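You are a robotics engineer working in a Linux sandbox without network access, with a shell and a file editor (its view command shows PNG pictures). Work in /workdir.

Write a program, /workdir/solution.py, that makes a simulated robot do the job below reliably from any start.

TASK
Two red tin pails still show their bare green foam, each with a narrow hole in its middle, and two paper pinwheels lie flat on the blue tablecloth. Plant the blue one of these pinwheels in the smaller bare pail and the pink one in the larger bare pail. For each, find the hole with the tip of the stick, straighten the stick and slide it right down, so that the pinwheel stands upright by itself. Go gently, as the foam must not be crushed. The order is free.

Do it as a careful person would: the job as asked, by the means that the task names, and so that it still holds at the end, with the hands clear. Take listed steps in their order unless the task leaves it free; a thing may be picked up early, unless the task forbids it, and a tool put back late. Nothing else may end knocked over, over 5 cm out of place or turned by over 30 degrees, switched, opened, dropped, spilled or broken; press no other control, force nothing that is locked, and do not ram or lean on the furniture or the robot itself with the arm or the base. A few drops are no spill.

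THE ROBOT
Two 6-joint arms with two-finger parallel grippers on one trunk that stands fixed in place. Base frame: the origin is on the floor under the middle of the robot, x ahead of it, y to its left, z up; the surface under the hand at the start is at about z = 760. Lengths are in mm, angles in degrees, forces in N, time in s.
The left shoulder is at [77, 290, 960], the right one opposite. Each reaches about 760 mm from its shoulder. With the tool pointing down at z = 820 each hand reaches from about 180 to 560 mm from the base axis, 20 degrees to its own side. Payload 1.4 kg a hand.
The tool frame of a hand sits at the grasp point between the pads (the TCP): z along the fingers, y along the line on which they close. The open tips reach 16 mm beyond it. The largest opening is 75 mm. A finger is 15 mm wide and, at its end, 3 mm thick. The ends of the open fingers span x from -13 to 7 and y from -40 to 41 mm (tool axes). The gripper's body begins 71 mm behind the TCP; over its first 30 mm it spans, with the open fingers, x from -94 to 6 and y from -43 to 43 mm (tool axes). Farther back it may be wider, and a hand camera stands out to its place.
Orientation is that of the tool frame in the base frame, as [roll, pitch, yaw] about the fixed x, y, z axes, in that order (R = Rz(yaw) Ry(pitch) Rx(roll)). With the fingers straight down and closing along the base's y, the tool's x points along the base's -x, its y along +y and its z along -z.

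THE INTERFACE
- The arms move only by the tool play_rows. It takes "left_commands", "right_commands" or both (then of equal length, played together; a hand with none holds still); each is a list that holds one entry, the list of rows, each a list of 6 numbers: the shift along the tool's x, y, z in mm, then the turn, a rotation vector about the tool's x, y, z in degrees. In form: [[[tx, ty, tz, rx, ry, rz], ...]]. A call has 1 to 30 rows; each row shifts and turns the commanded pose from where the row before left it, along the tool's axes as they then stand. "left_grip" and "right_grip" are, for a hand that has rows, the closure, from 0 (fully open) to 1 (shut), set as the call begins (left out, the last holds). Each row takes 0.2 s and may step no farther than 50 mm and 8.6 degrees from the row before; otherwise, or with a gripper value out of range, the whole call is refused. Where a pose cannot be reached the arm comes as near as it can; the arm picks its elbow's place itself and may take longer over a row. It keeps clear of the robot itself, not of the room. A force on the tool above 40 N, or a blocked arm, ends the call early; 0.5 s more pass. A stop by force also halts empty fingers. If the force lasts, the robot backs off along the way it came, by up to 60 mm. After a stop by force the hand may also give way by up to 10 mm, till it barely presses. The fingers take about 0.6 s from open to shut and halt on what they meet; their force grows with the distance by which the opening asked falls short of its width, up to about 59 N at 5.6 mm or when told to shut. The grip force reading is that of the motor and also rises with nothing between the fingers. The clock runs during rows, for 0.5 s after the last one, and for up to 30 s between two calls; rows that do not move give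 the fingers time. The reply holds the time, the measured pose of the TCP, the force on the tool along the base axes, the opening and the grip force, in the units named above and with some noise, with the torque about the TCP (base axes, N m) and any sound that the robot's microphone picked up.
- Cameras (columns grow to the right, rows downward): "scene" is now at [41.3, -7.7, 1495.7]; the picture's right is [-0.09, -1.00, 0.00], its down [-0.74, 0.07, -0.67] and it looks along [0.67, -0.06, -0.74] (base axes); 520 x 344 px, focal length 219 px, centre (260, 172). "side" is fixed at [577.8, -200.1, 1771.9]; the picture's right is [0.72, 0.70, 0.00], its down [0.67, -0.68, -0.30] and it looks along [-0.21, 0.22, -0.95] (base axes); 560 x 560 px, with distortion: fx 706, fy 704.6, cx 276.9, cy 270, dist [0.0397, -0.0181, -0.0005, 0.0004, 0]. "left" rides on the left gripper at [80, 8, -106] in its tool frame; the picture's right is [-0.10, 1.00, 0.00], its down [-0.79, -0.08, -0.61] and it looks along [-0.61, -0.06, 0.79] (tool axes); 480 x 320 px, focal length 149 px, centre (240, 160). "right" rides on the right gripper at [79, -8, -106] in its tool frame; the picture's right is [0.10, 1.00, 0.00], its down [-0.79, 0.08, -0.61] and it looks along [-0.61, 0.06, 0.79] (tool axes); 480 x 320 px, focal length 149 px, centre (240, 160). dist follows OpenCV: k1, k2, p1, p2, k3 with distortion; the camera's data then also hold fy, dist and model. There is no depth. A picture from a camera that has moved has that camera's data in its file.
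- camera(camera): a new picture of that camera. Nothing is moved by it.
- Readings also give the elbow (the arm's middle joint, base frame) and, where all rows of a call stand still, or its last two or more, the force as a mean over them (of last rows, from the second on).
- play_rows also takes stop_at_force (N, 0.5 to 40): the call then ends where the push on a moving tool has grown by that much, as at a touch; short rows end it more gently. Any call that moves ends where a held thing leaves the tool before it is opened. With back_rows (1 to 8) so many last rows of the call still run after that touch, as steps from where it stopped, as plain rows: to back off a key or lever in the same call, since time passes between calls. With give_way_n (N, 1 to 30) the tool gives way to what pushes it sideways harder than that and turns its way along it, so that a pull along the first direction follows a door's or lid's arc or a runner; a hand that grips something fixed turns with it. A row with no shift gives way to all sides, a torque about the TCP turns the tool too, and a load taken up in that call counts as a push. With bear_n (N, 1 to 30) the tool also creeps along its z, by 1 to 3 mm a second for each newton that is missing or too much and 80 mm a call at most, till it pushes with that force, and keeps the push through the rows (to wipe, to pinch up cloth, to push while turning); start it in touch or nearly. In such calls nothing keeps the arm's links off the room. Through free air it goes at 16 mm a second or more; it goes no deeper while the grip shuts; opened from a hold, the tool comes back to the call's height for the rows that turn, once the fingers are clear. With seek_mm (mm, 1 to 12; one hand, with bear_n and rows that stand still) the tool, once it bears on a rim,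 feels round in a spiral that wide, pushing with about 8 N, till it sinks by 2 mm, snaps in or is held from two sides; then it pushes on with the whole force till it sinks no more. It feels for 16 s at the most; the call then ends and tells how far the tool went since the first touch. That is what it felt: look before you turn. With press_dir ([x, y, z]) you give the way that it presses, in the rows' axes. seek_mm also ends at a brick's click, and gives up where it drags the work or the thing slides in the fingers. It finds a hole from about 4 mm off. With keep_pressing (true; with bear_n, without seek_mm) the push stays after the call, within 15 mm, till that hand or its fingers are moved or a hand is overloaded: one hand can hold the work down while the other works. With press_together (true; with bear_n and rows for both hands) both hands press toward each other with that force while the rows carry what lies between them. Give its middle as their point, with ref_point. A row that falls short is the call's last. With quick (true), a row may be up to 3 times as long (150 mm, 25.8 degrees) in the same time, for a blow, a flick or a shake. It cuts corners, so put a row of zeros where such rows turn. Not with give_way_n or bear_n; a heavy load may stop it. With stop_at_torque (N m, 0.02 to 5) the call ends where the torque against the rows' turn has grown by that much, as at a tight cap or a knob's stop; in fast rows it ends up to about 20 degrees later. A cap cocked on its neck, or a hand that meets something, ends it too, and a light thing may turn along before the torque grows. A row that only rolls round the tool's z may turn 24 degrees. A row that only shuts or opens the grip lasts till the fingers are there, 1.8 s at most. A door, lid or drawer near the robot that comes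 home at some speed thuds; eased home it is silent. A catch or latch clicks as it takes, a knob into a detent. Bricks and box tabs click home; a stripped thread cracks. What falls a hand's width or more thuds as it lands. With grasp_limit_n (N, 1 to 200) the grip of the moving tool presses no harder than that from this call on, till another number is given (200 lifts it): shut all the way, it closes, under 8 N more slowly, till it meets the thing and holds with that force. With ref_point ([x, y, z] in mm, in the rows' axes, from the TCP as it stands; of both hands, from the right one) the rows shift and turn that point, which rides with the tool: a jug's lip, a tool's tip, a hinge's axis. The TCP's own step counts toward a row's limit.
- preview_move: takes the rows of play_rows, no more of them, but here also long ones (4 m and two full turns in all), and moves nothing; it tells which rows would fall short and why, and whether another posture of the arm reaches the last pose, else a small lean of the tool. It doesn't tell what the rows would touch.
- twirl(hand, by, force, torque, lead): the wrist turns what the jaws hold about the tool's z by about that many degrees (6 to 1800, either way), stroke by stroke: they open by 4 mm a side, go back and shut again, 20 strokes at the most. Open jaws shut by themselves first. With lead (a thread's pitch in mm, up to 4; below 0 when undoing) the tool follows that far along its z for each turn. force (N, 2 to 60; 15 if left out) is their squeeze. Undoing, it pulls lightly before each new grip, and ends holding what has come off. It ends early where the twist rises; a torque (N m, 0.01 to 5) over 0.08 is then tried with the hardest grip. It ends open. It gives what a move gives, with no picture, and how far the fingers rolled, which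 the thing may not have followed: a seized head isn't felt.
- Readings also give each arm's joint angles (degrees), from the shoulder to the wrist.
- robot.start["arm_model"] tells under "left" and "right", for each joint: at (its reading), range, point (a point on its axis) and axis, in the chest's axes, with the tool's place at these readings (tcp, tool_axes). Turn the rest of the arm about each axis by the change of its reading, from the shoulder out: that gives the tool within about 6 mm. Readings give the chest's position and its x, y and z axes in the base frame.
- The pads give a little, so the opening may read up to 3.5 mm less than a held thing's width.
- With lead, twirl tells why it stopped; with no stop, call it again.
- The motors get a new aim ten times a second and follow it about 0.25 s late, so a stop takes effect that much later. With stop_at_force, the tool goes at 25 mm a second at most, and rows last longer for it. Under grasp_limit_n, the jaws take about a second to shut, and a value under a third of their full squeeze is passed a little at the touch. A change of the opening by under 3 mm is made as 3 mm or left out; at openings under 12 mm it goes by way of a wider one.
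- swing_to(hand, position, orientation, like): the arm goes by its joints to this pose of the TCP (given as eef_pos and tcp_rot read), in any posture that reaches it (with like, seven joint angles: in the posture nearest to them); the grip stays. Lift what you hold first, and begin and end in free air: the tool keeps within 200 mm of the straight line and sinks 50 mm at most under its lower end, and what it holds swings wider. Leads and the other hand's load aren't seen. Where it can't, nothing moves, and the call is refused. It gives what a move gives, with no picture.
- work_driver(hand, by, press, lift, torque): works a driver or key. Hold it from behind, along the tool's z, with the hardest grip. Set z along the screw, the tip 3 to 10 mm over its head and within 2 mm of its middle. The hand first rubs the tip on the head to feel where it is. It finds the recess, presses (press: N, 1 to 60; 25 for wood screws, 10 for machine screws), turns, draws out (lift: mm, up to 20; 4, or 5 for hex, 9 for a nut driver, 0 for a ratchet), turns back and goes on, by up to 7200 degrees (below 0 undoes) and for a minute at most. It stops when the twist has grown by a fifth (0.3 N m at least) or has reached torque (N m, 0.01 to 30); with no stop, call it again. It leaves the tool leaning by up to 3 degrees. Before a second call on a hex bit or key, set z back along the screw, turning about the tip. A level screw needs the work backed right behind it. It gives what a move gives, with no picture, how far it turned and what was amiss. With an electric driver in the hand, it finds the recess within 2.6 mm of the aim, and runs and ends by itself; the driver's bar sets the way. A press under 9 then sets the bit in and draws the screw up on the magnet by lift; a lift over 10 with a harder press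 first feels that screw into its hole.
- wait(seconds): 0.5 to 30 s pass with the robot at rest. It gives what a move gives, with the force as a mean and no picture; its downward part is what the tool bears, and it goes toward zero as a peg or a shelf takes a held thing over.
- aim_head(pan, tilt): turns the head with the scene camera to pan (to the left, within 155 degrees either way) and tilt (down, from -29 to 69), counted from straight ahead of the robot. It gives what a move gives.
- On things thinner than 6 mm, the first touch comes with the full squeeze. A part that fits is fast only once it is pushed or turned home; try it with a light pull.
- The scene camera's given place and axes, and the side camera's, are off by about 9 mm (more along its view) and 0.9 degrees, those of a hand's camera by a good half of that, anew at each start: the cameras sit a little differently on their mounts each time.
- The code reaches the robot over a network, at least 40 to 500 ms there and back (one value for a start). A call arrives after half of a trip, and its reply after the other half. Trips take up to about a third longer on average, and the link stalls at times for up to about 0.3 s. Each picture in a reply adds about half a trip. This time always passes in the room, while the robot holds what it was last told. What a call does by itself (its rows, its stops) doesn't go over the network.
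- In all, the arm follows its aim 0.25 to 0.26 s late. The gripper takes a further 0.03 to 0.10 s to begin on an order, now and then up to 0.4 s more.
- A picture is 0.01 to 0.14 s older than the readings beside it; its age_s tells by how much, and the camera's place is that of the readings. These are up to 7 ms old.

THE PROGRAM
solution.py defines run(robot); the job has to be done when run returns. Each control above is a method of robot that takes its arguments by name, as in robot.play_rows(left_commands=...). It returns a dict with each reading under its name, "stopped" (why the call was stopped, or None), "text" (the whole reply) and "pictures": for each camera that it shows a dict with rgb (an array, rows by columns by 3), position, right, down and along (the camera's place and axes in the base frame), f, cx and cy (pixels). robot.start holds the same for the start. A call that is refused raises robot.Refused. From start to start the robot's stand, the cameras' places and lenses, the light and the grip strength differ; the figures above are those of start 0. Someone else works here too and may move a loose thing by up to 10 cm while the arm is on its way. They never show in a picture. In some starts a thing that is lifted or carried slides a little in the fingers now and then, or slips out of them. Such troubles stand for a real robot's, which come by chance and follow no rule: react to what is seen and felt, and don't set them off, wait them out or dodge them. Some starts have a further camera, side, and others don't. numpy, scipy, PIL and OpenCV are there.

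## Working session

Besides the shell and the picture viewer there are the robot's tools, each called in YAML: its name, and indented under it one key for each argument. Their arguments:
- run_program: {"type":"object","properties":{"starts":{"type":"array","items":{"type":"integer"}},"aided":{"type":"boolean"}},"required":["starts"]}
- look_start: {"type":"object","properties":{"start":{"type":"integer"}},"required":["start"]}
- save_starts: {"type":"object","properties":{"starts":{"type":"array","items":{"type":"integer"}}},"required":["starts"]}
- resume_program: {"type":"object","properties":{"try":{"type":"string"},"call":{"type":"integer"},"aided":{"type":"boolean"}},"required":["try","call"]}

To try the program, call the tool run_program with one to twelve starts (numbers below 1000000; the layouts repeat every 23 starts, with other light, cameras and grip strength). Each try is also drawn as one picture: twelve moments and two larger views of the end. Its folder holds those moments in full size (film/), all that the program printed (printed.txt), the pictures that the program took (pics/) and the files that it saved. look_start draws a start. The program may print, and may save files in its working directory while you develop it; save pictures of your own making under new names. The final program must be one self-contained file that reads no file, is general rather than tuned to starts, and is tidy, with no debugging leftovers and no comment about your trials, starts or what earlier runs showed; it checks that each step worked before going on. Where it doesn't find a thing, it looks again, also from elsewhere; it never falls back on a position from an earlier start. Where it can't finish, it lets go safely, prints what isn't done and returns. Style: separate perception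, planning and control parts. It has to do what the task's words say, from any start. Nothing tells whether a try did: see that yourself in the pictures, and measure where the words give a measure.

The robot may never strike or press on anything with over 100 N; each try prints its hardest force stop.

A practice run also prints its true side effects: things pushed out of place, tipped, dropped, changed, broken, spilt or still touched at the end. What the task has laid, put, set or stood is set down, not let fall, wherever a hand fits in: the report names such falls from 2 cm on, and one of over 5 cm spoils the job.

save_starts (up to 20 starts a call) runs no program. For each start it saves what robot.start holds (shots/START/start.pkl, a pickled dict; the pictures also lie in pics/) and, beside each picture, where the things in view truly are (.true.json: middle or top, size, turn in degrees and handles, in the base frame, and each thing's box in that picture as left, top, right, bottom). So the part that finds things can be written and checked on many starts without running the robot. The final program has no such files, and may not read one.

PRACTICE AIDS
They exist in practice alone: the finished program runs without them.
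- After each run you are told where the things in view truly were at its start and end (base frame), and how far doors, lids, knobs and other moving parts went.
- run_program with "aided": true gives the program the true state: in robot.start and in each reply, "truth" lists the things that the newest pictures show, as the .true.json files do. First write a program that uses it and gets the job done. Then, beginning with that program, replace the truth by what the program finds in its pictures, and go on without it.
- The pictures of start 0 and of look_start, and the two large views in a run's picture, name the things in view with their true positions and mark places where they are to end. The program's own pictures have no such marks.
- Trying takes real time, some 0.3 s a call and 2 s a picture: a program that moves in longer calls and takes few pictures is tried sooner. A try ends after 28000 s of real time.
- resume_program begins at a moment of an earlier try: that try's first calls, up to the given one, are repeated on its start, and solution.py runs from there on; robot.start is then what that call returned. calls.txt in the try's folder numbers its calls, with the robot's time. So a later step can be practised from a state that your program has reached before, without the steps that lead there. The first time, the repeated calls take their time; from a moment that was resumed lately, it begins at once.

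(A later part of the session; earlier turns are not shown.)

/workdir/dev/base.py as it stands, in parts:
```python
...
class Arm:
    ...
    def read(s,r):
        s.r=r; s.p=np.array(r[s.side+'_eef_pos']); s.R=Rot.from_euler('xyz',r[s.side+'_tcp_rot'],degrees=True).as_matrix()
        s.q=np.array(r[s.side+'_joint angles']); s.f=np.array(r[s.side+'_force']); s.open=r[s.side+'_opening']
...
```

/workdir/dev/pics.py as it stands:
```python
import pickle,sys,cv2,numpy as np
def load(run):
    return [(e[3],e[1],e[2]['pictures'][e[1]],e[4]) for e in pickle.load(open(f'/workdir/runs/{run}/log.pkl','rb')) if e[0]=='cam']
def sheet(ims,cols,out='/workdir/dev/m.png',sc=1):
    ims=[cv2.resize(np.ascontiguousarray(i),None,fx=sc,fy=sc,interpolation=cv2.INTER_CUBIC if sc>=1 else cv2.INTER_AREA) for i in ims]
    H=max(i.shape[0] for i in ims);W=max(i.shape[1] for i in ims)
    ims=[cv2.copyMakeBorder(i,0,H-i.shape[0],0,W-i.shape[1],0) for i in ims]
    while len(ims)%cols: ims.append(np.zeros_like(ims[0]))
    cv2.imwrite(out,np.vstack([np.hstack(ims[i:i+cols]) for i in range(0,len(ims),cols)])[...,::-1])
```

View /workdir/dev/m.png

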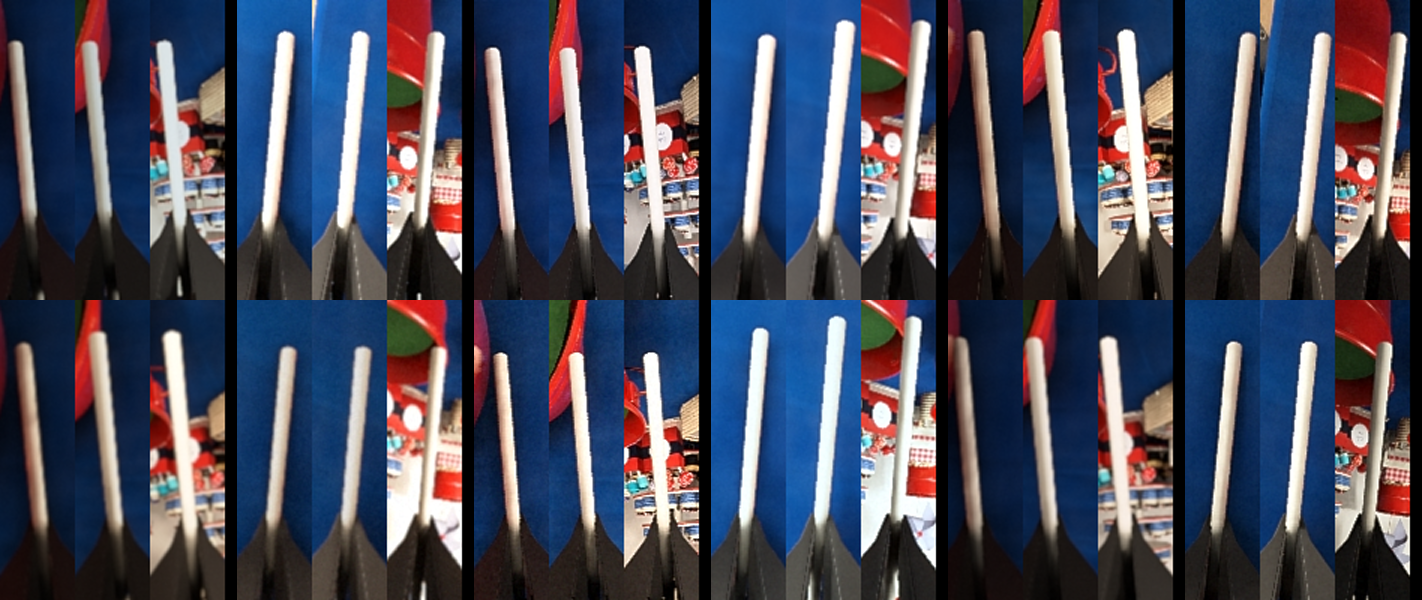

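```bash
mkdir -p /workdir/src; cd /workdir/src; cat > p0_common.py <<'E'
"""Plant two paper pinwheels in the foam of two tin pails.

For each pinwheel: find it with the head camera, pick it up by the stick, carry it upright to its
pail, steer the tip into the hole while the cameras of both hands watch, slide it down and let go.
The arms' readings are only roughly true, so all fine work is measured against the foam itself.

Parts: shared geometry, perception, planning, control.  Lengths are in mm, angles in radians.
"""
from dataclasses import dataclass, field
from itertools import product

import cv2
import numpy as np
from scipy import ndimage
from scipy.optimize import least_squares
from scipy.spatial.transform import Rotation

# ======================================================================================
# Shared geometry and the sizes of the things
# ======================================================================================

UP = np.array([0.0, 0.0, 1.0])
DEG = np.pi / 180
TABLE = 760.0           # height of the tablecloth
STICK_RADIUS = 4.0
HOLE_RADIUS = 4.5
HUB_INSET = 15.0        # from the stick's top end to the hub
VANE_OFFSET = 26.0      # from the stick's axis to the middle of the vanes
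LYING_SLOPE = 10.2 * DEG  # of the stick of a pinwheel that lies on its vanes


@dataclass(frozen=True)
class PailKind:
    name: str
    foam_radius: float
    foam_height: float
    rim_radius: float
    rim_height: float
    foot_radius: float
    hole_depth: float


@dataclass(frozen=True)
class PinwheelKind:
    name: str
    length: float
    vane_radius: float
    pail: PailKind


SMALL = PailKind("smaller pail", 66.0, 95.0, 81.0, 126.0, 58.0, 70.0)
LARGE = PailKind("larger pail", 89.5, 112.0, 107.0, 143.0, 76.0, 87.0)
PINK = PinwheelKind("pink pinwheel", 310.0, 130.0, LARGE)
BLUE = PinwheelKind("blue pinwheel", 290.0, 115.0, SMALL)


@dataclass
class Stick:
    """A pinwheel's pose: its tip, the way from the tip to the hub, and the way the vanes face."""
    kind: PinwheelKind
    tip: np.ndarray
    axis: np.ndarray
    facing: np.ndarray

    def at(self, along):
        return self.tip + np.multiply.outer(along, self.axis)

    def moved(self, shift, turn):
        return Stick(self.kind, turn @ self.tip + shift, turn @ self.axis, turn @ self.facing)


@dataclass
class Pose:
    p: np.ndarray
    R: np.ndarray

    def shifted(self, by):
        return Pose(self.p + by, self.R)

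    def turned(self, rotvec, about):
        turn = rotation(rotvec)
        return Pose(about + turn @ (self.p - about), turn @ self.R)

    def error_to(self, other):
        return np.r_[other.p - self.p, rotvec_of(other.R @ self.R.T)]

    def plus(self, twist):
        return Pose(self.p + twist[:3], rotation(twist[3:]) @ self.R)


def norm(v):
    return np.linalg.norm(v, axis=-1)


def dot(a, b):
    return np.sum(a * b, axis=-1)


def unit(v):
    v = np.asarray(v, float)
    return v / np.maximum(norm(v), 1e-12)[..., None]


def across(v, axis):
    """The part of v at right angles to a unit axis."""
    return v - dot(v, axis)[..., None] * axis


def heading(azimuth):
    return np.stack([np.cos(azimuth), np.sin(azimuth), np.zeros_like(azimuth)], axis=-1)


def rotation(rotvec):
    return Rotation.from_rotvec(rotvec).as_matrix()


def rotvec_of(R):
    return Rotation.from_matrix(R).as_rotvec()


def apply(R, v):
    return np.einsum("...ij,...j->...i", R, v)


def frame(z, x):
    """Axes with the given z, and x as near to the given one as can be."""
    z = unit(z)
    x = unit(across(np.asarray(x, float), z))
    return np.stack([x, np.cross(z, x), z], axis=-1)


def angle_about(axis, a, b):
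    return np.arctan2(dot(axis, np.cross(a, b)), dot(a, b) - dot(a, axis) * dot(b, axis))


def angle_between(a, b):
    return np.arccos(np.clip(dot(unit(a), unit(b)), -1, 1))


E
cat > p2a_chain.py <<'E'
# ======================================================================================
# Planning
# ======================================================================================

class Chain:
    """Kinematics of one arm: a yaw joint, three pitch joints and two crossing wrist joints."""

    def __init__(self, start, side):
        model = start["arm_model"][side]
        chest, origin = np.array(start["chest axes"]), np.array(start["chest position"])
        self.moving = [i for i, (low, high) in enumerate(model["range"]) if high > low]
        self.home = np.array(model["at"])[self.moving] * DEG
        self.limits = np.array(model["range"])[self.moving] * DEG
        self.points = origin + np.array(model["point"])[self.moving] @ chest
        self.axes = unit(np.array(model["axis"])[self.moving] @ chest)
        tool = np.array(model["tool_axes"]) @ chest
        self.tool = Pose(origin + np.array(model["tcp"]) @ chest, frame(tool[2], tool[0]))
        camera = start["pictures"][side]
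        self.lens = (np.array(camera["position"]) - self.tool.p) @ self.tool.R
        self.lens_axes = self.tool.R.T @ frame(camera["along"], camera["right"])

    def forward(self, q):
        """Tool position and axes, and the joints' points and axes, for rows of joint angles."""
        q = np.atleast_2d(q)
        R, t = np.tile(np.eye(3), (len(q), 1, 1)), np.zeros((len(q), 3))
        points, axes = [], []
        for point, axis, angle in zip(self.points, self.axes, (q - self.home).T):
            points.append(t + R @ point)
            axes.append(R @ axis)
            R = R @ rotation(np.outer(angle, axis))
            t = points[-1] - R @ point
        return t + R @ self.tool.p, R @ self.tool.R, np.stack(points, 1), np.stack(axes, 1)

    def jacobian(self, q):
        p, _, points, axes = (v[0] for v in self.forward(q))
        return np.vstack([np.cross(axes, p - points).T, axes.T])

    def inverse(self, p, R):
        """Joint angles for rows of tool poses, and their least room to a joint's limit."""
        p, R = np.reshape(p, (-1, 3)), np.reshape(R, (-1, 3, 3))
        base, shoulder, elbow, wrist, p5, p6 = self.points
        yaw, pitch, _, _, a5, a6 = self.axes
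        cross = p6 + a6 * dot(p5 - p6, a6)
        turn = R @ self.tool.R.T
        aim = p + turn @ (cross - self.tool.p)
        t1 = angle_about(yaw, cross - base, aim - base)
        back = rotation(np.outer(-t1, yaw))
        aim, turn = base + apply(back, aim - base), back @ turn
        bend = angle_about(a5, pitch, a6)
        t5 = np.sign(bend) * angle_between(pitch, turn @ a6) - bend
        e5 = rotation(np.outer(t5, a5))
        t234 = angle_about(pitch, e5 @ a6, turn @ a6)
        e234 = rotation(np.outer(t234, pitch))
        t6 = angle_about(a6, a5, apply((e234 @ e5).transpose(0, 2, 1), turn @ a5))
        upper, fore = elbow - shoulder, wrist - elbow
        span = aim - e234 @ (cross - wrist) - shoulder
        cosine = (dot(span, span) - upper @ upper - fore @ fore) / (2 * norm(upper) * norm(fore))
        bend = angle_about(pitch, upper, fore)
        t3 = np.sign(bend) * np.arccos(np.clip(cosine, -1, 1)) - bend
        t2 = angle_about(pitch, upper + rotation(np.outer(t3, pitch)) @ fore, span)
        q = self.home + np.stack([t1, t2, t3, t234 - t2 - t3, t5, t6], axis=1)
        q = (q + np.pi) % (2 * np.pi) - np.pi
        room = np.minimum(q - self.limits[:, 0], self.limits[:, 1] - q).min(axis=1)
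        straight = np.arccos(np.clip(cosine, -1, 1)) - 15 * DEG
        return q, np.minimum(room, straight)

    def solve(self, poses):
        return self.inverse([pose.p for pose in poses], [pose.R for pose in poses])

    def poses(self, q):
        return [Pose(p, R) for p, R in zip(*self.forward(q)[:2])]


E
cd ..; cat > dev/t3.py <<'E'
import pickle
exec(open('src/p0_common.py').read()+open('src/p2a_chain.py').read())
np.set_printoptions(precision=2,suppress=True,linewidth=150)
for s in (0,1):
  d=pickle.load(open(f'shots/{s}/start.pkl','rb'))
  for side in('left','right'):
    c=Chain(d,side); rng=np.random.default_rng(0)
    q=rng.uniform([-60,0,30,-80,20,-110],[60,60,130,80,160,110],(1000,6))*DEG
    p,R,_,_=c.forward(q); q2,room=c.inverse(p,R)
    print(np.abs(q2-q).max(0)/DEG,np.percentile(np.abs(q2-q).max(1)/DEG,[50,90,99]),c.lens,c.lens_axes[:,2])
# model against readings
log=pickle.load(open('runs/009_start3/log.pkl','rb')); d=pickle.load(open(f'shots/3/start.pkl','rb')); E=[]
for e in log:
    if e[0]!='cam':
        side,r=e[1],e[4]; c=Chain(d,side); p,R,_,_=c.forward(np.array(r[side+'_joint angles'])[c.moving]*DEG)
        E.append(np.r_[p[0]-r[side+'_eef_pos'],rotvec_of(R[0]@Rotation.from_euler('xyz',r[side+'_tcp_rot'],degrees=True).as_matrix().T)/DEG])
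print(np.abs(E).max(0))
E
python3 dev/t3.py; cd dev; python3 -c "
from pics import *
ims=[]
for s in (2,4):
    ims+=[p['rgb'] for t,c,p,K in load(f'009_start{s}') if t in('h1','near','turn','hov25') and c!='scene'][:4]
ims+=[p['rgb'] for t,c,p,K in load(f'009_start6') if t in('hov25','hov10')][:4]
sheet(ims,4,sc=0.75)"
```

```text
[0.03 0.03 0.06 0.05 0.02 0.02] [0.01 0.02 0.05] [  79.61    8.42 -107.17] [-0.61 -0.06  0.79]
[0.01 0.03 0.07 0.05 0.01 0.02] [0.01 0.03 0.05] [  79.23   -7.07 -106.03] [-0.61  0.06  0.79]
[0.   0.01 0.03 0.02 0.   0.01] [0.   0.01 0.02] [  79.      8.21 -107.22] [-0.61 -0.06  0.79]
[0.01 0.02 0.05 0.04 0.01 0.02] [0.01 0.02 0.04] [  78.63   -7.28 -106.09] [-0.61  0.06  0.79]
[0.59 0.56 0.59 0.1  0.12 0.13]
```

View /workdir/dev/m.png

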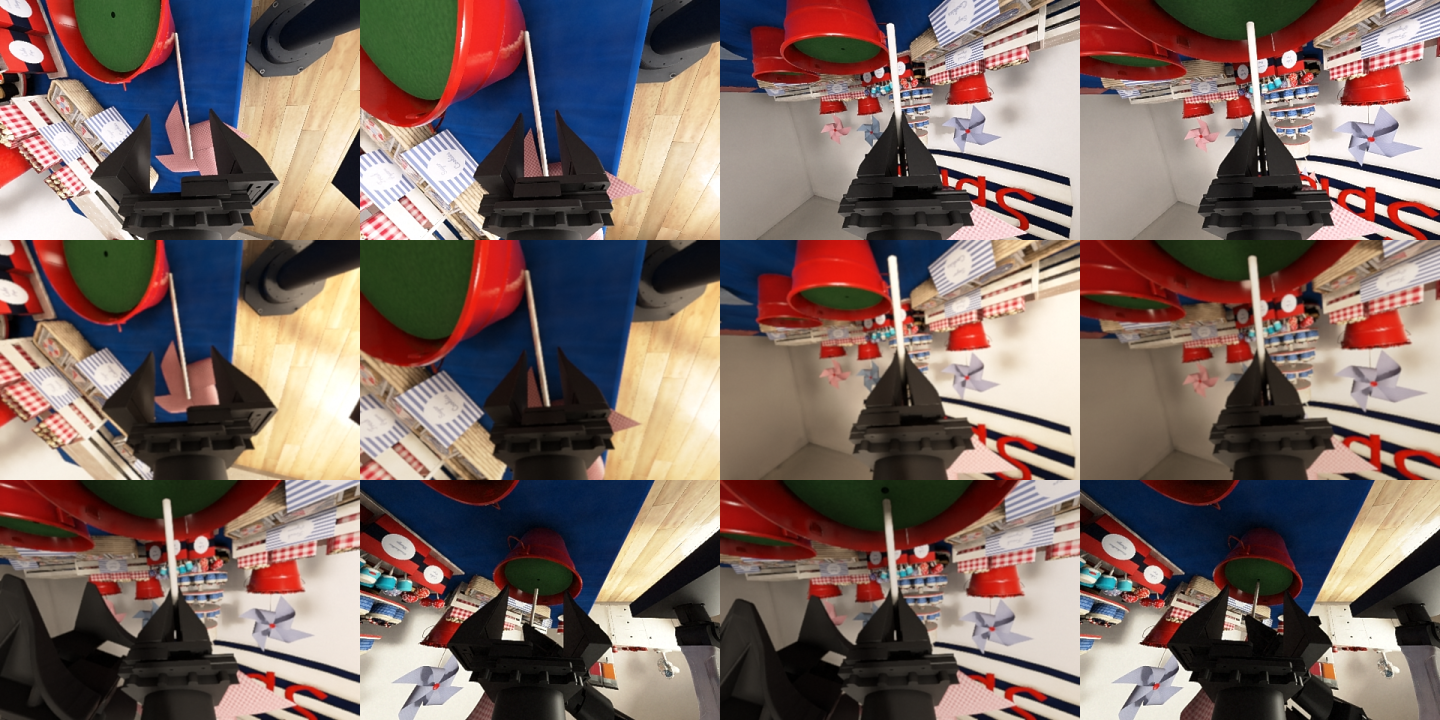

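```bash
cd /workdir/src; cat > p1_perception.py <<'E'
# ======================================================================================
# Perception
# ======================================================================================

class View:
    """One picture with its camera's place and axes (columns: right, down, along)."""

    def __init__(self, rgb, p, R, focal, centre):
        self.rgb, self.p, self.R, self.focal, self.centre = rgb, p, R, focal, centre
        self.size = np.array(rgb.shape[1::-1])

    @classmethod
    def of(cls, picture):
        return cls(np.asarray(picture["rgb"], np.float32), np.array(picture["position"], float),
                   frame(picture["along"], picture["right"]), float(picture["f"]),
                   np.array([picture["cx"], picture["cy"]]) - 0.5)

    def placed(self, p, R):
        return View(self.rgb, p, R, self.focal, self.centre)

    def depth(self, points):
        return (points - self.p) @ self.R[:, 2]

    def project(self, points):
        local = (points - self.p) @ self.R
        return self.centre + self.focal * local[..., :2] / np.maximum(local[..., 2:], 1.0)

    def rays(self, pixels):
        flat = (np.asarray(pixels, float) - self.centre) / self.focal
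        return np.concatenate([flat, np.ones_like(flat[..., :1])], axis=-1) @ self.R.T

    def on_level(self, pixels, height):
        rays = self.rays(pixels)
        return self.p + rays * (height - self.p[2]) / np.minimum(rays[..., 2:], -0.02)

    def shows(self, pixels, margin=0.0):
        return np.all((pixels >= margin) & (pixels <= self.size - 1 - margin), axis=-1)

    def beyond_circle(self, pixels, centre, radius):
        """By how many pixels each pixel lies outside the picture of a level circle."""
        steps = np.array([[0, 0], [0.1, 0], [0, 0.1]])[:, None]
        reach = norm(self.on_level(pixels + steps, centre[2]) - centre)
        return 0.1 * (reach[0] - radius) / (np.hypot(*(reach[1:] - reach[0])) + 1e-9)


def blur(image, sigma):
    return cv2.GaussianBlur(image, (0, 0), sigma)


def sample(image, pixels, order=1):
    if image.ndim == 3:
        return np.stack([sample(image[..., c], pixels, order) for c in range(3)], axis=-1)
    return ndimage.map_coordinates(image, [pixels[..., 1], pixels[..., 0]], order=order,
                                   mode="nearest")


def peak(values, positions):
    """Where each row of values is greatest, to a fraction of the step between positions."""
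    i = np.clip(values.argmax(axis=1), 1, values.shape[1] - 2)
    a, b, c = (values[np.arange(len(values)), i + k] for k in (-1, 0, 1))
    shift = np.clip(0.5 * (a - c) / np.minimum(a - 2 * b + c, -1e-9), -1, 1)
    return positions[i] + shift * (positions[1] - positions[0])


def is_red(rgb):
    return (rgb[..., 0] > 1.4 * rgb[..., 1] + 1) & (rgb[..., 0] > 1.4 * rgb[..., 2])


def is_cloth(rgb):
    return (rgb[..., 2] > 2.2 * rgb[..., 0]) & (rgb[..., 2] > 1.15 * rgb[..., 1])


# ---------------------------------------------------------------------------- pails

@dataclass
class Foam:
    """A foam's mouth as one view shows it; the view is turned so that the foam lies level."""
    view: View
    mouth: np.ndarray
    hole_seen: bool
    misfit: float


def foam_outlines(view):
    """For each green patch, the points of its edge where it borders on the red of a pail."""
    smooth = blur(view.rgb, 1.0)
    red, green, blue = np.moveaxis(smooth, 2, 0)
    mask = green - np.maximum(red, blue) > 0.1 * green + 1.5
    labels, _ = ndimage.label(ndimage.binary_opening(mask, iterations=2))
    contrast = blur(view.rgb[..., 1] - 0.3 * view.rgb[..., 0], 0.6)
    steps = np.arange(-3, 3.6, 0.25)
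    outlines = []
    for label in np.flatnonzero(np.bincount(labels.ravel()) > 120):
        if label == 0:
            continue
        patch = ndimage.binary_fill_holes(labels == label).astype(np.uint8)
        contours, _ = cv2.findContours(patch, cv2.RETR_EXTERNAL, cv2.CHAIN_APPROX_NONE)
        edge = max(contours, key=len)[:, 0].astype(float)
        soft = blur(patch.astype(np.float32), 2.5)
        out = -unit(np.stack([sample(slope, edge) for slope in np.gradient(soft)[::-1]], axis=1))
        keep = view.shows(edge, 3) & is_red(sample(smooth, edge + 3.5 * out))
        if keep.sum() < 25:
            continue
        edge, out = edge[keep], out[keep]
        profile = sample(contrast, edge[:, None] + steps[:, None] * out[:, None], order=3)
        outlines.append(edge + peak(-np.gradient(profile, axis=1), steps)[:, None] * out)
    return outlines


def fit_foam(view, kind, outline, hole=None, lean_doubt=5 * DEG, height_doubt=20.0):
    """Fit the foam's round top, part hidden by the pail's rim, to its outline and its hole."""
    height = TABLE + kind.foam_height
    weight = np.sqrt(min(1.0, 40 / len(outline))) / 0.25

    def unpack(x):
        return view.placed(view.p, rotation([x[3], x[4], 0]) @ view.R), x[:3]

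    def outline_misfit(x):
        level, mouth = unpack(x)
        rim = mouth + [x[5], x[6], kind.rim_height - kind.foam_height - 2]
        return np.maximum(level.beyond_circle(outline, mouth, kind.foam_radius),
                          level.beyond_circle(outline, rim, kind.rim_radius - 4))

    def misfit(x):
        level, mouth = unpack(x)
        edge = outline_misfit(x)
        parts = [weight * edge / (1 + (edge / 0.7) ** 2) ** 0.25,
                 [(x[2] - height) / height_doubt], x[3:5] / lean_doubt, x[5:] / 3]
        if hole is not None:
            parts.append((level.project(mouth) - hole) / 0.1)
        return np.concatenate(parts)

    middle = view.on_level(outline.mean(axis=0), height)
    toward = unit(across(view.p - middle, UP))
    fits = [least_squares(misfit, np.r_[middle + shift * kind.foam_radius * toward, np.zeros(4)],
                          x_scale=[1, 1, 1, 0.01, 0.01, 1, 1], max_nfev=40) for shift in (0, 0.7)]
    best = min(fits, key=lambda fit: fit.cost).x
    return Foam(*unpack(best), hole is not None, np.percentile(np.abs(outline_misfit(best)), 75))


def find_hole(foam):
    """The middle of the dark spot in the foam, if enough of it is in sight."""
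    view = foam.view
    expected = view.project(foam.mouth)
    scale = view.focal / view.depth(foam.mouth)
    reach = int(1.6 * HOLE_RADIUS * scale + 3)
    search = reach + int(8 * scale)
    grid = np.moveaxis(np.mgrid[-search:search + 1, -search:search + 1], 0, -1)[..., ::-1]
    pixels = grid + np.round(expected)
    inside = view.shows(pixels)
    if inside.mean() < 0.3:
        return None
    rgb = sample(view.rgb, pixels)
    soft = blur(rgb, 0.8)
    level = np.median(soft[inside], axis=0)
    pale = soft[..., 0] + soft[..., 2] > 1.35 * (level[0] + level[2]) + 6
    valid = inside & ~ndimage.binary_dilation(pale, iterations=2)
    dark = np.where(valid, blur(rgb[..., 1], max(0.8, 1.5 * scale)), np.inf)
    darkest = pixels[np.unravel_index(dark.argmin(), dark.shape)]
    near = valid & (norm(pixels - darkest) <= reach)
    if near.sum() < 20:
        return None
    points, green = pixels[near], rgb[near][:, 1] / max(level[1], 1.0)

    def cover(x, where):
        centre = view.on_level(x[:2], foam.mouth[2])
        return 0.5 - 0.5 * np.tanh(view.beyond_circle(where, centre, HOLE_RADIUS) / x[2])

    def misfit(x):
        return (x[4] + (points - darkest) @ x[5:]) * (1 - x[3] * cover(x, points)) - green

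    fit = least_squares(misfit, np.r_[darkest + 0.05, 1.2, 0.8, 1, 0, 0], max_nfev=30,
                        bounds=([-np.inf] * 2 + [0.5, 0] + [-np.inf] * 3,
                                [np.inf] * 2 + [2.5, 1.2] + [np.inf] * 3)).x
    whole = cover(fit, pixels.reshape(-1, 2)).sum()
    if fit[3] < 0.45 or cover(fit, points).sum() < 0.55 * whole:
        return None
    return fit[:2]


def survey_pails(view):
    """The mouth of each bare pail in a picture from afar."""
    found = {}
    for outline, kind in product(foam_outlines(view), (SMALL, LARGE)):
        if view.rays(outline.mean(axis=0))[2] > -0.3:
            continue
        foam = fit_foam(view, kind, outline, lean_doubt=0.1 * DEG, height_doubt=1.0)
        off_level = abs(foam.mouth[2] - TABLE - kind.foam_height)
        if foam.misfit < 1.2 and off_level < 12 and len(outline) > 50:
            if kind not in found or foam.misfit < found[kind].misfit:
                found[kind] = foam
    return {kind: foam.mouth for kind, foam in found.items()}


def locate_foam(view, kind, expected, within=140.0):
    """The foam of the pail near an expected place, seen from close by."""
    def distance(outline):
        return angle_between(view.rays(outline.mean(axis=0)), expected - view.p)

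    for outline in sorted(foam_outlines(view), key=distance)[:2]:
        if view.rays(outline.mean(axis=0))[2] > -0.1:
            continue
        foam = fit_foam(view, kind, outline)
        hole = find_hole(foam)
        if hole is not None:
            exact = fit_foam(view, kind, outline, hole)
            if exact.misfit < foam.misfit + 0.3:
                foam = exact
        if foam.misfit < 1.0 and norm(foam.mouth - expected) < within:
            return foam
    return None


# ---------------------------------------------------------------------------- sticks

@dataclass
class Trace:
    """A stick in a picture: two pixels on its axis, the first at its visible lower end."""
    ends: np.ndarray
    tip_seen: bool
    cover: float        # share of the expected length that stands out clearly
    thickness: float    # apparent, as a share of the expected

    def plane(self, view):
        return unit(np.cross(*view.rays(self.ends)))


def trace_stick(view, stick, length, doubt):
    """Find the lowest part of a stick within some mm of where it is expected."""
    stations = np.arange(-doubt - 12, length, 1.0)
    points = stick.at(stations)
    pixels = view.project(points)
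    keep = (view.depth(points) > 30) & view.shows(pixels, 0.5)
    if keep.sum() < 25 or norm(pixels[keep][-1] - pixels[keep][0]) < 15:
        return None
    stations, points, pixels = stations[keep], points[keep], pixels[keep]
    origin, way = pixels[0], unit(pixels[-1] - pixels[0])
    side = np.array([-way[1], way[0]])
    rows = np.arange(0, norm(pixels[-1] - origin))
    scale = np.interp(rows, norm(pixels - origin), view.focal / view.depth(points))
    half = STICK_RADIUS * scale * np.hypot(1, (origin - view.centre) @ side / view.focal)
    expected = np.interp(rows, norm(pixels - origin), stations) > 0
    white = blur(view.rgb.min(axis=2), 0.5)

    def brightness(offsets, order=1, at=rows):
        return sample(white, origin + at[:, None, None] * way + offsets[..., None] * side, order)

    def ridge(offsets):
        w = half[:, None]
        inner = sum(brightness(offsets + k * w) for k in (-0.45, 0, 0.45)) / 3
        outer = np.maximum(brightness(offsets - w - 2), brightness(offsets + w + 2))
        return (inner - outer) / (inner + 8)

    offsets = np.arange(-doubt * scale.max() - 2, doubt * scale.max() + 2, 0.5)
    votes = np.clip(ridge(np.tile(offsets, (len(rows), 1))), 0, 0.45)
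    share = rows / rows[-1]
    slopes = np.arange(-1, 1.001, 1 / len(rows)) * min(0.35 * rows[-1], 1.5 * offsets[-1])
    best = (0.0, None)
    for slope in slopes:
        columns = np.arange(len(offsets)) + np.round(2 * slope * (share - 0.5))[:, None]
        score = np.take_along_axis(votes, np.clip(columns, 0, len(offsets) - 1).astype(int), 1)
        score = score.sum(axis=0)
        if score.max() > best[0]:
            best = (score.max(), offsets[score.argmax()] + slope * (share - 0.5))
    if best[1] is None:
        return None

    line, steps = best[1], np.arange(-2.5, 2.6, 0.25)
    for _ in range(2):
        strength = ridge(line[:, None])[:, 0]
        first = int(np.cumsum((np.clip(strength, 0, 0.4) - 0.17)[::-1])[::-1].argmax())
        good = (strength > 0.3) & (rows > first + half + 2)
        if good.sum() < 10:
            return None
        edges = [sign * half + peak(-sign * np.gradient(brightness(
            (line + sign * half)[:, None] + steps, order=3), axis=1), steps) for sign in (-1, 1)]
        middle = line + (edges[0] + edges[1]) / 2
        fit = least_squares(lambda x: (x[0] + x[1] * share - middle)[good],
                            [line[0], line[-1] - line[0]], loss="cauchy", f_scale=0.2).x
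        line = fit[0] + fit[1] * share

    along = first + np.arange(-3, 3.1, 0.25)
    lateral = (fit[0] + fit[1] * along / rows[-1])[:, None] + np.array([-0.3, 0, 0.3]) * half[first]
    start = peak(np.gradient(brightness(lateral, 3, along).mean(axis=1))[None], along)[0]
    ends = np.array([origin + row * way + (fit[0] + fit[1] * row / rows[-1]) * side
                     for row in (start, rows[good][-1])])
    tip_seen = bool(first >= 2 and view.shows(ends[0], 2.5))
    thickness = np.median(((edges[1] - edges[0]) / (2 * half))[good])
    return Trace(ends, tip_seen, good.sum() / max(expected.sum(), 1), thickness)


def stick_at_rest(view, kind, ends, slope=LYING_SLOPE):
    """The stick with its tip on the cloth and a given slope that a line in a picture shows."""
    tip = view.on_level(ends[0], TABLE + STICK_RADIUS)
    far = view.on_level(ends[1], tip[2])
    for _ in range(6):
        far = view.on_level(ends[1], tip[2] + np.tan(slope) * norm((far - tip)[:2]))
    axis = unit(far - tip)
    return Stick(kind, tip, axis, unit(across(-UP, axis)))


def vane_score(view, smooth, stick, white):
    """The share of the paper round a supposed hub that has the pinwheel's colour."""
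    sideways = np.cross(stick.axis, stick.facing)
    angles = np.r_[-140:141:20] * DEG
    ring = np.outer(np.cos(angles), stick.axis) + np.outer(np.sin(angles), sideways)
    hub = stick.at(stick.kind.length - HUB_INSET) + 0.6 * VANE_OFFSET * stick.facing
    pixels = view.project(hub + np.concatenate([24 * ring, 42 * ring]))
    red, green, blue = (sample(smooth, pixels) / white).T
    if stick.kind is PINK:
        paper = (red > 1.1 * green) & (red > 1.05 * blue) & (red < 2.4 * green)
    else:
        paper = (blue > 1.08 * red) & (blue < 2.6 * red) & (green > red)
    return np.mean(paper & (green > 0.15) & view.shows(pixels))


def survey_pinwheels(view):
    """Each loose pinwheel in a picture from afar: a thin white line on the cloth, with vanes."""
    white = view.rgb.min(axis=2)
    width = 2 * int(10 * view.focal / (view.p[2] - TABLE)) + 1
    ground = cv2.morphologyEx(white, cv2.MORPH_OPEN, np.ones((max(width, 5),) * 2))
    thin = (white - ground > 0.5 * white) & (white - ground > 0.25 * np.percentile(white, 90))
    smooth = blur(view.rgb, 0.8)
    lines = cv2.HoughLinesP(thin.astype(np.uint8), 1, DEG, 12, minLineLength=14, maxLineGap=2)
    found = {}
    for line in [] if lines is None else lines.reshape(-1, 2, 2).astype(float):
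        way = unit(line[1] - line[0])
        on_line = line[0] + np.outer(np.linspace(0, 1, 12), line[1] - line[0])
        beside = sample(smooth, on_line + np.outer([-4, 4], [-way[1], way[0]])[:, None])
        if view.rays(line)[:, 2].max() > -0.3 or np.mean(is_cloth(beside) | is_red(beside)) < 0.5:
            continue
        tint = unit(np.median(sample(view.rgb, on_line), axis=0)) * 400
        for kind, ends in product((PINK, BLUE), (line, line[::-1])):
            rough = stick_at_rest(view, kind, ends)
            trace = trace_stick(view, Stick(kind, rough.at(-60.0), rough.axis, rough.facing),
                                length=200, doubt=10)
            if trace is None:
                continue
            stick = stick_at_rest(view, kind, trace.ends)
            score = max(vane_score(view, smooth, stick.moved(-hidden * stick.axis, np.eye(3)), tint)
                        - 0.002 * hidden for hidden in (0, 20, 40))
            score += 0.3 * trace.cover
            if score > max(0.8, found.get(kind, (0,))[0]):
                found[kind] = (score, stick)
    return {kind: stick for kind, (_, stick) in found.items()}


E
cd ..; cat > dev/lib.py <<'E'
import pickle,sys,time,glob
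sys.path.insert(0,'/workdir/dev')
from pics import *
for _f in sorted(glob.glob('/workdir/src/p[0-2]*.py')): exec(compile(open(_f).read(),_f,'exec'))
np.set_printoptions(precision=2,suppress=True,linewidth=170)
NAMES={PINK:('medium pink pinwheel','left medium pinwheel vanes','floral foam block big'),BLUE:('small blue pinwheel','right small pinwheel vanes','floral foam block small')}
def true_stick(K,kind):
    n,v,_=NAMES[kind]; c=np.array(K[n]['centre']); ax=np.array(K[v]['axis']); u=unit(np.array(K[v]['pivot'])-11*ax-c); u=unit(across(u,unit(ax)))
    return Stick(kind,c-u*kind.length/2,u,ax)
def true_mouth(K,kind):
    t=K.get(NAMES[kind][2])
    return None if t is None else np.r_[t['centre'][:2],t['foot_top_z'][1]]
E
cat > dev/t4.py <<'E'
from lib import *
for s in range(1,7):
    for t,c,p,K in load(f'009_start{s}'):
        if t=='survey':
            v=View.of(p); t0=time.time(); P=survey_pails(v); t1=time.time(); S=survey_pinwheels(v); t2=time.time()
            print(s,f'{t1-t0:.1f} {t2-t1:.1f}',[P.get(k.pail,np.zeros(3)).round() for k in(PINK,BLUE)],[((S[k].tip-true_stick(K,k).tip).round(),round(angle_between(S[k].axis,true_stick(K,k).axis)/DEG,1)) if k in S else None for k in (PINK,BLUE)])
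E
python3 dev/t4.py | sed 's/array//g; s/np.float64//g'
```

```text
1 0.2 0.7 [([627.,  88., 875.]), ([ 657., -182.,  856.])] [(([  4., -54.,  -6.]), (0.0)), (([ 4., -7., -3.]), (0.6))]
1 0.1 0.7 [([629.,  88., 874.]), ([ 657., -183.,  856.])] [(([  5., -33.,  -5.]), (0.1)), (([ 4., -7., -3.]), (0.6))]
1 0.1 1.0 [([626.,  87., 875.]), ([ 657., -182.,  856.])] [(([  5., -43.,  -5.]), (0.1)), (([ 3., -6., -4.]), (0.8))]
2 0.2 1.4 [([576.,  80., 871.]), ([ 597., -183.,  855.])] [(([ -1., -11.,  -6.]), (0.2)), (([-1., -8., -3.]), (0.5))]
2 0.2 1.7 [([575.,  81., 871.]), ([ 597., -183.,  855.])] [(([ -2., -12.,  -6.]), (0.6)), (([-1., -8., -3.]), (0.6))]
2 0.1 1.3 [([577.,  81., 871.]), ([ 598., -183.,  855.])] [(([ -2., -12.,  -6.]), (0.4)), (([  8., -65.,  -3.]), (0.4))]
3 0.2 0.9 [([506.,  87., 873.]), ([ 528., -178.,  856.])] [(([-18.,   8.,  -6.]), (0.7)), (([-21.,  -3.,  -3.]), (0.3))]
3 0.2 1.3 [([506.,  87., 873.]), ([ 528., -178.,  856.])] [(([-18.,  -1.,  -6.]), (0.6)), (([-21.,  -3.,  -3.]), (0.3))]
3 0.2 1.2 [([506.,  87., 873.]), ([ 528., -178.,  856.])] [(([-18.,  -5.,  -6.]), (0.4)), (([-22.,  -4.,  -3.]), (0.4))]
4 0.1 1.1 [([607.,  92., 870.]), ([ 626., -161.,  854.])] [(([-14.,  -7.,  -6.]), (0.6)), (([ 928., -441.,   -3.]), (159.0))]
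4 0.2 1.5 [([607.,  91., 870.]), ([ 626., -162.,  854.])] [(([-12.,   1.,  -5.]), (0.2)), (([-10.,  11.,  -3.]), (0.6))]
4 0.1 1.6 [([607.,  92., 870.]), ([ 626., -161.,  854.])] [(([-12.,   1.,  -5.]), (0.3)), (([-10.,  11.,  -3.]), (0.4))]
5 0.2 1.3 [([564.,  89., 873.]), ([ 588., -178.,  856.])] [(([ -9., -40.,  -6.]), (0.4)), (([-212.,  529.,   -3.]), (144.9))]
5 0.1 1.7 [([564.,  89., 873.]), ([ 588., -178.,  856.])] [(([-9., -1., -6.]), (0.2)), (([-125.,  827.,   -3.]), (23.4))]
5 0.1 1.5 [([565.,  89., 873.]), ([ 588., -178.,  856.])] [(([-9., -1., -6.]), (0.3)), (([-102.,  802.,   -3.]), (24.7))]
6 0.2 1.5 [([521.,  85., 874.]), ([ 543., -179.,  856.])] [(([-3., -2., -6.]), (1.6)), (([-5., -2., -3.]), (0.4))]
6 0.2 1.7 [([522.,  86., 874.]), ([ 543., -179.,  856.])] [(([-3., -3., -5.]), (1.4)), (([-5., -1., -3.]), (0.4))]
6 0.2 1.7 [([522.,  86., 874.]), ([ 543., -179.,  856.])] [(([-3., -3., -5.]), (1.5)), (([-4., -3., -3.]), (0.4))]
```

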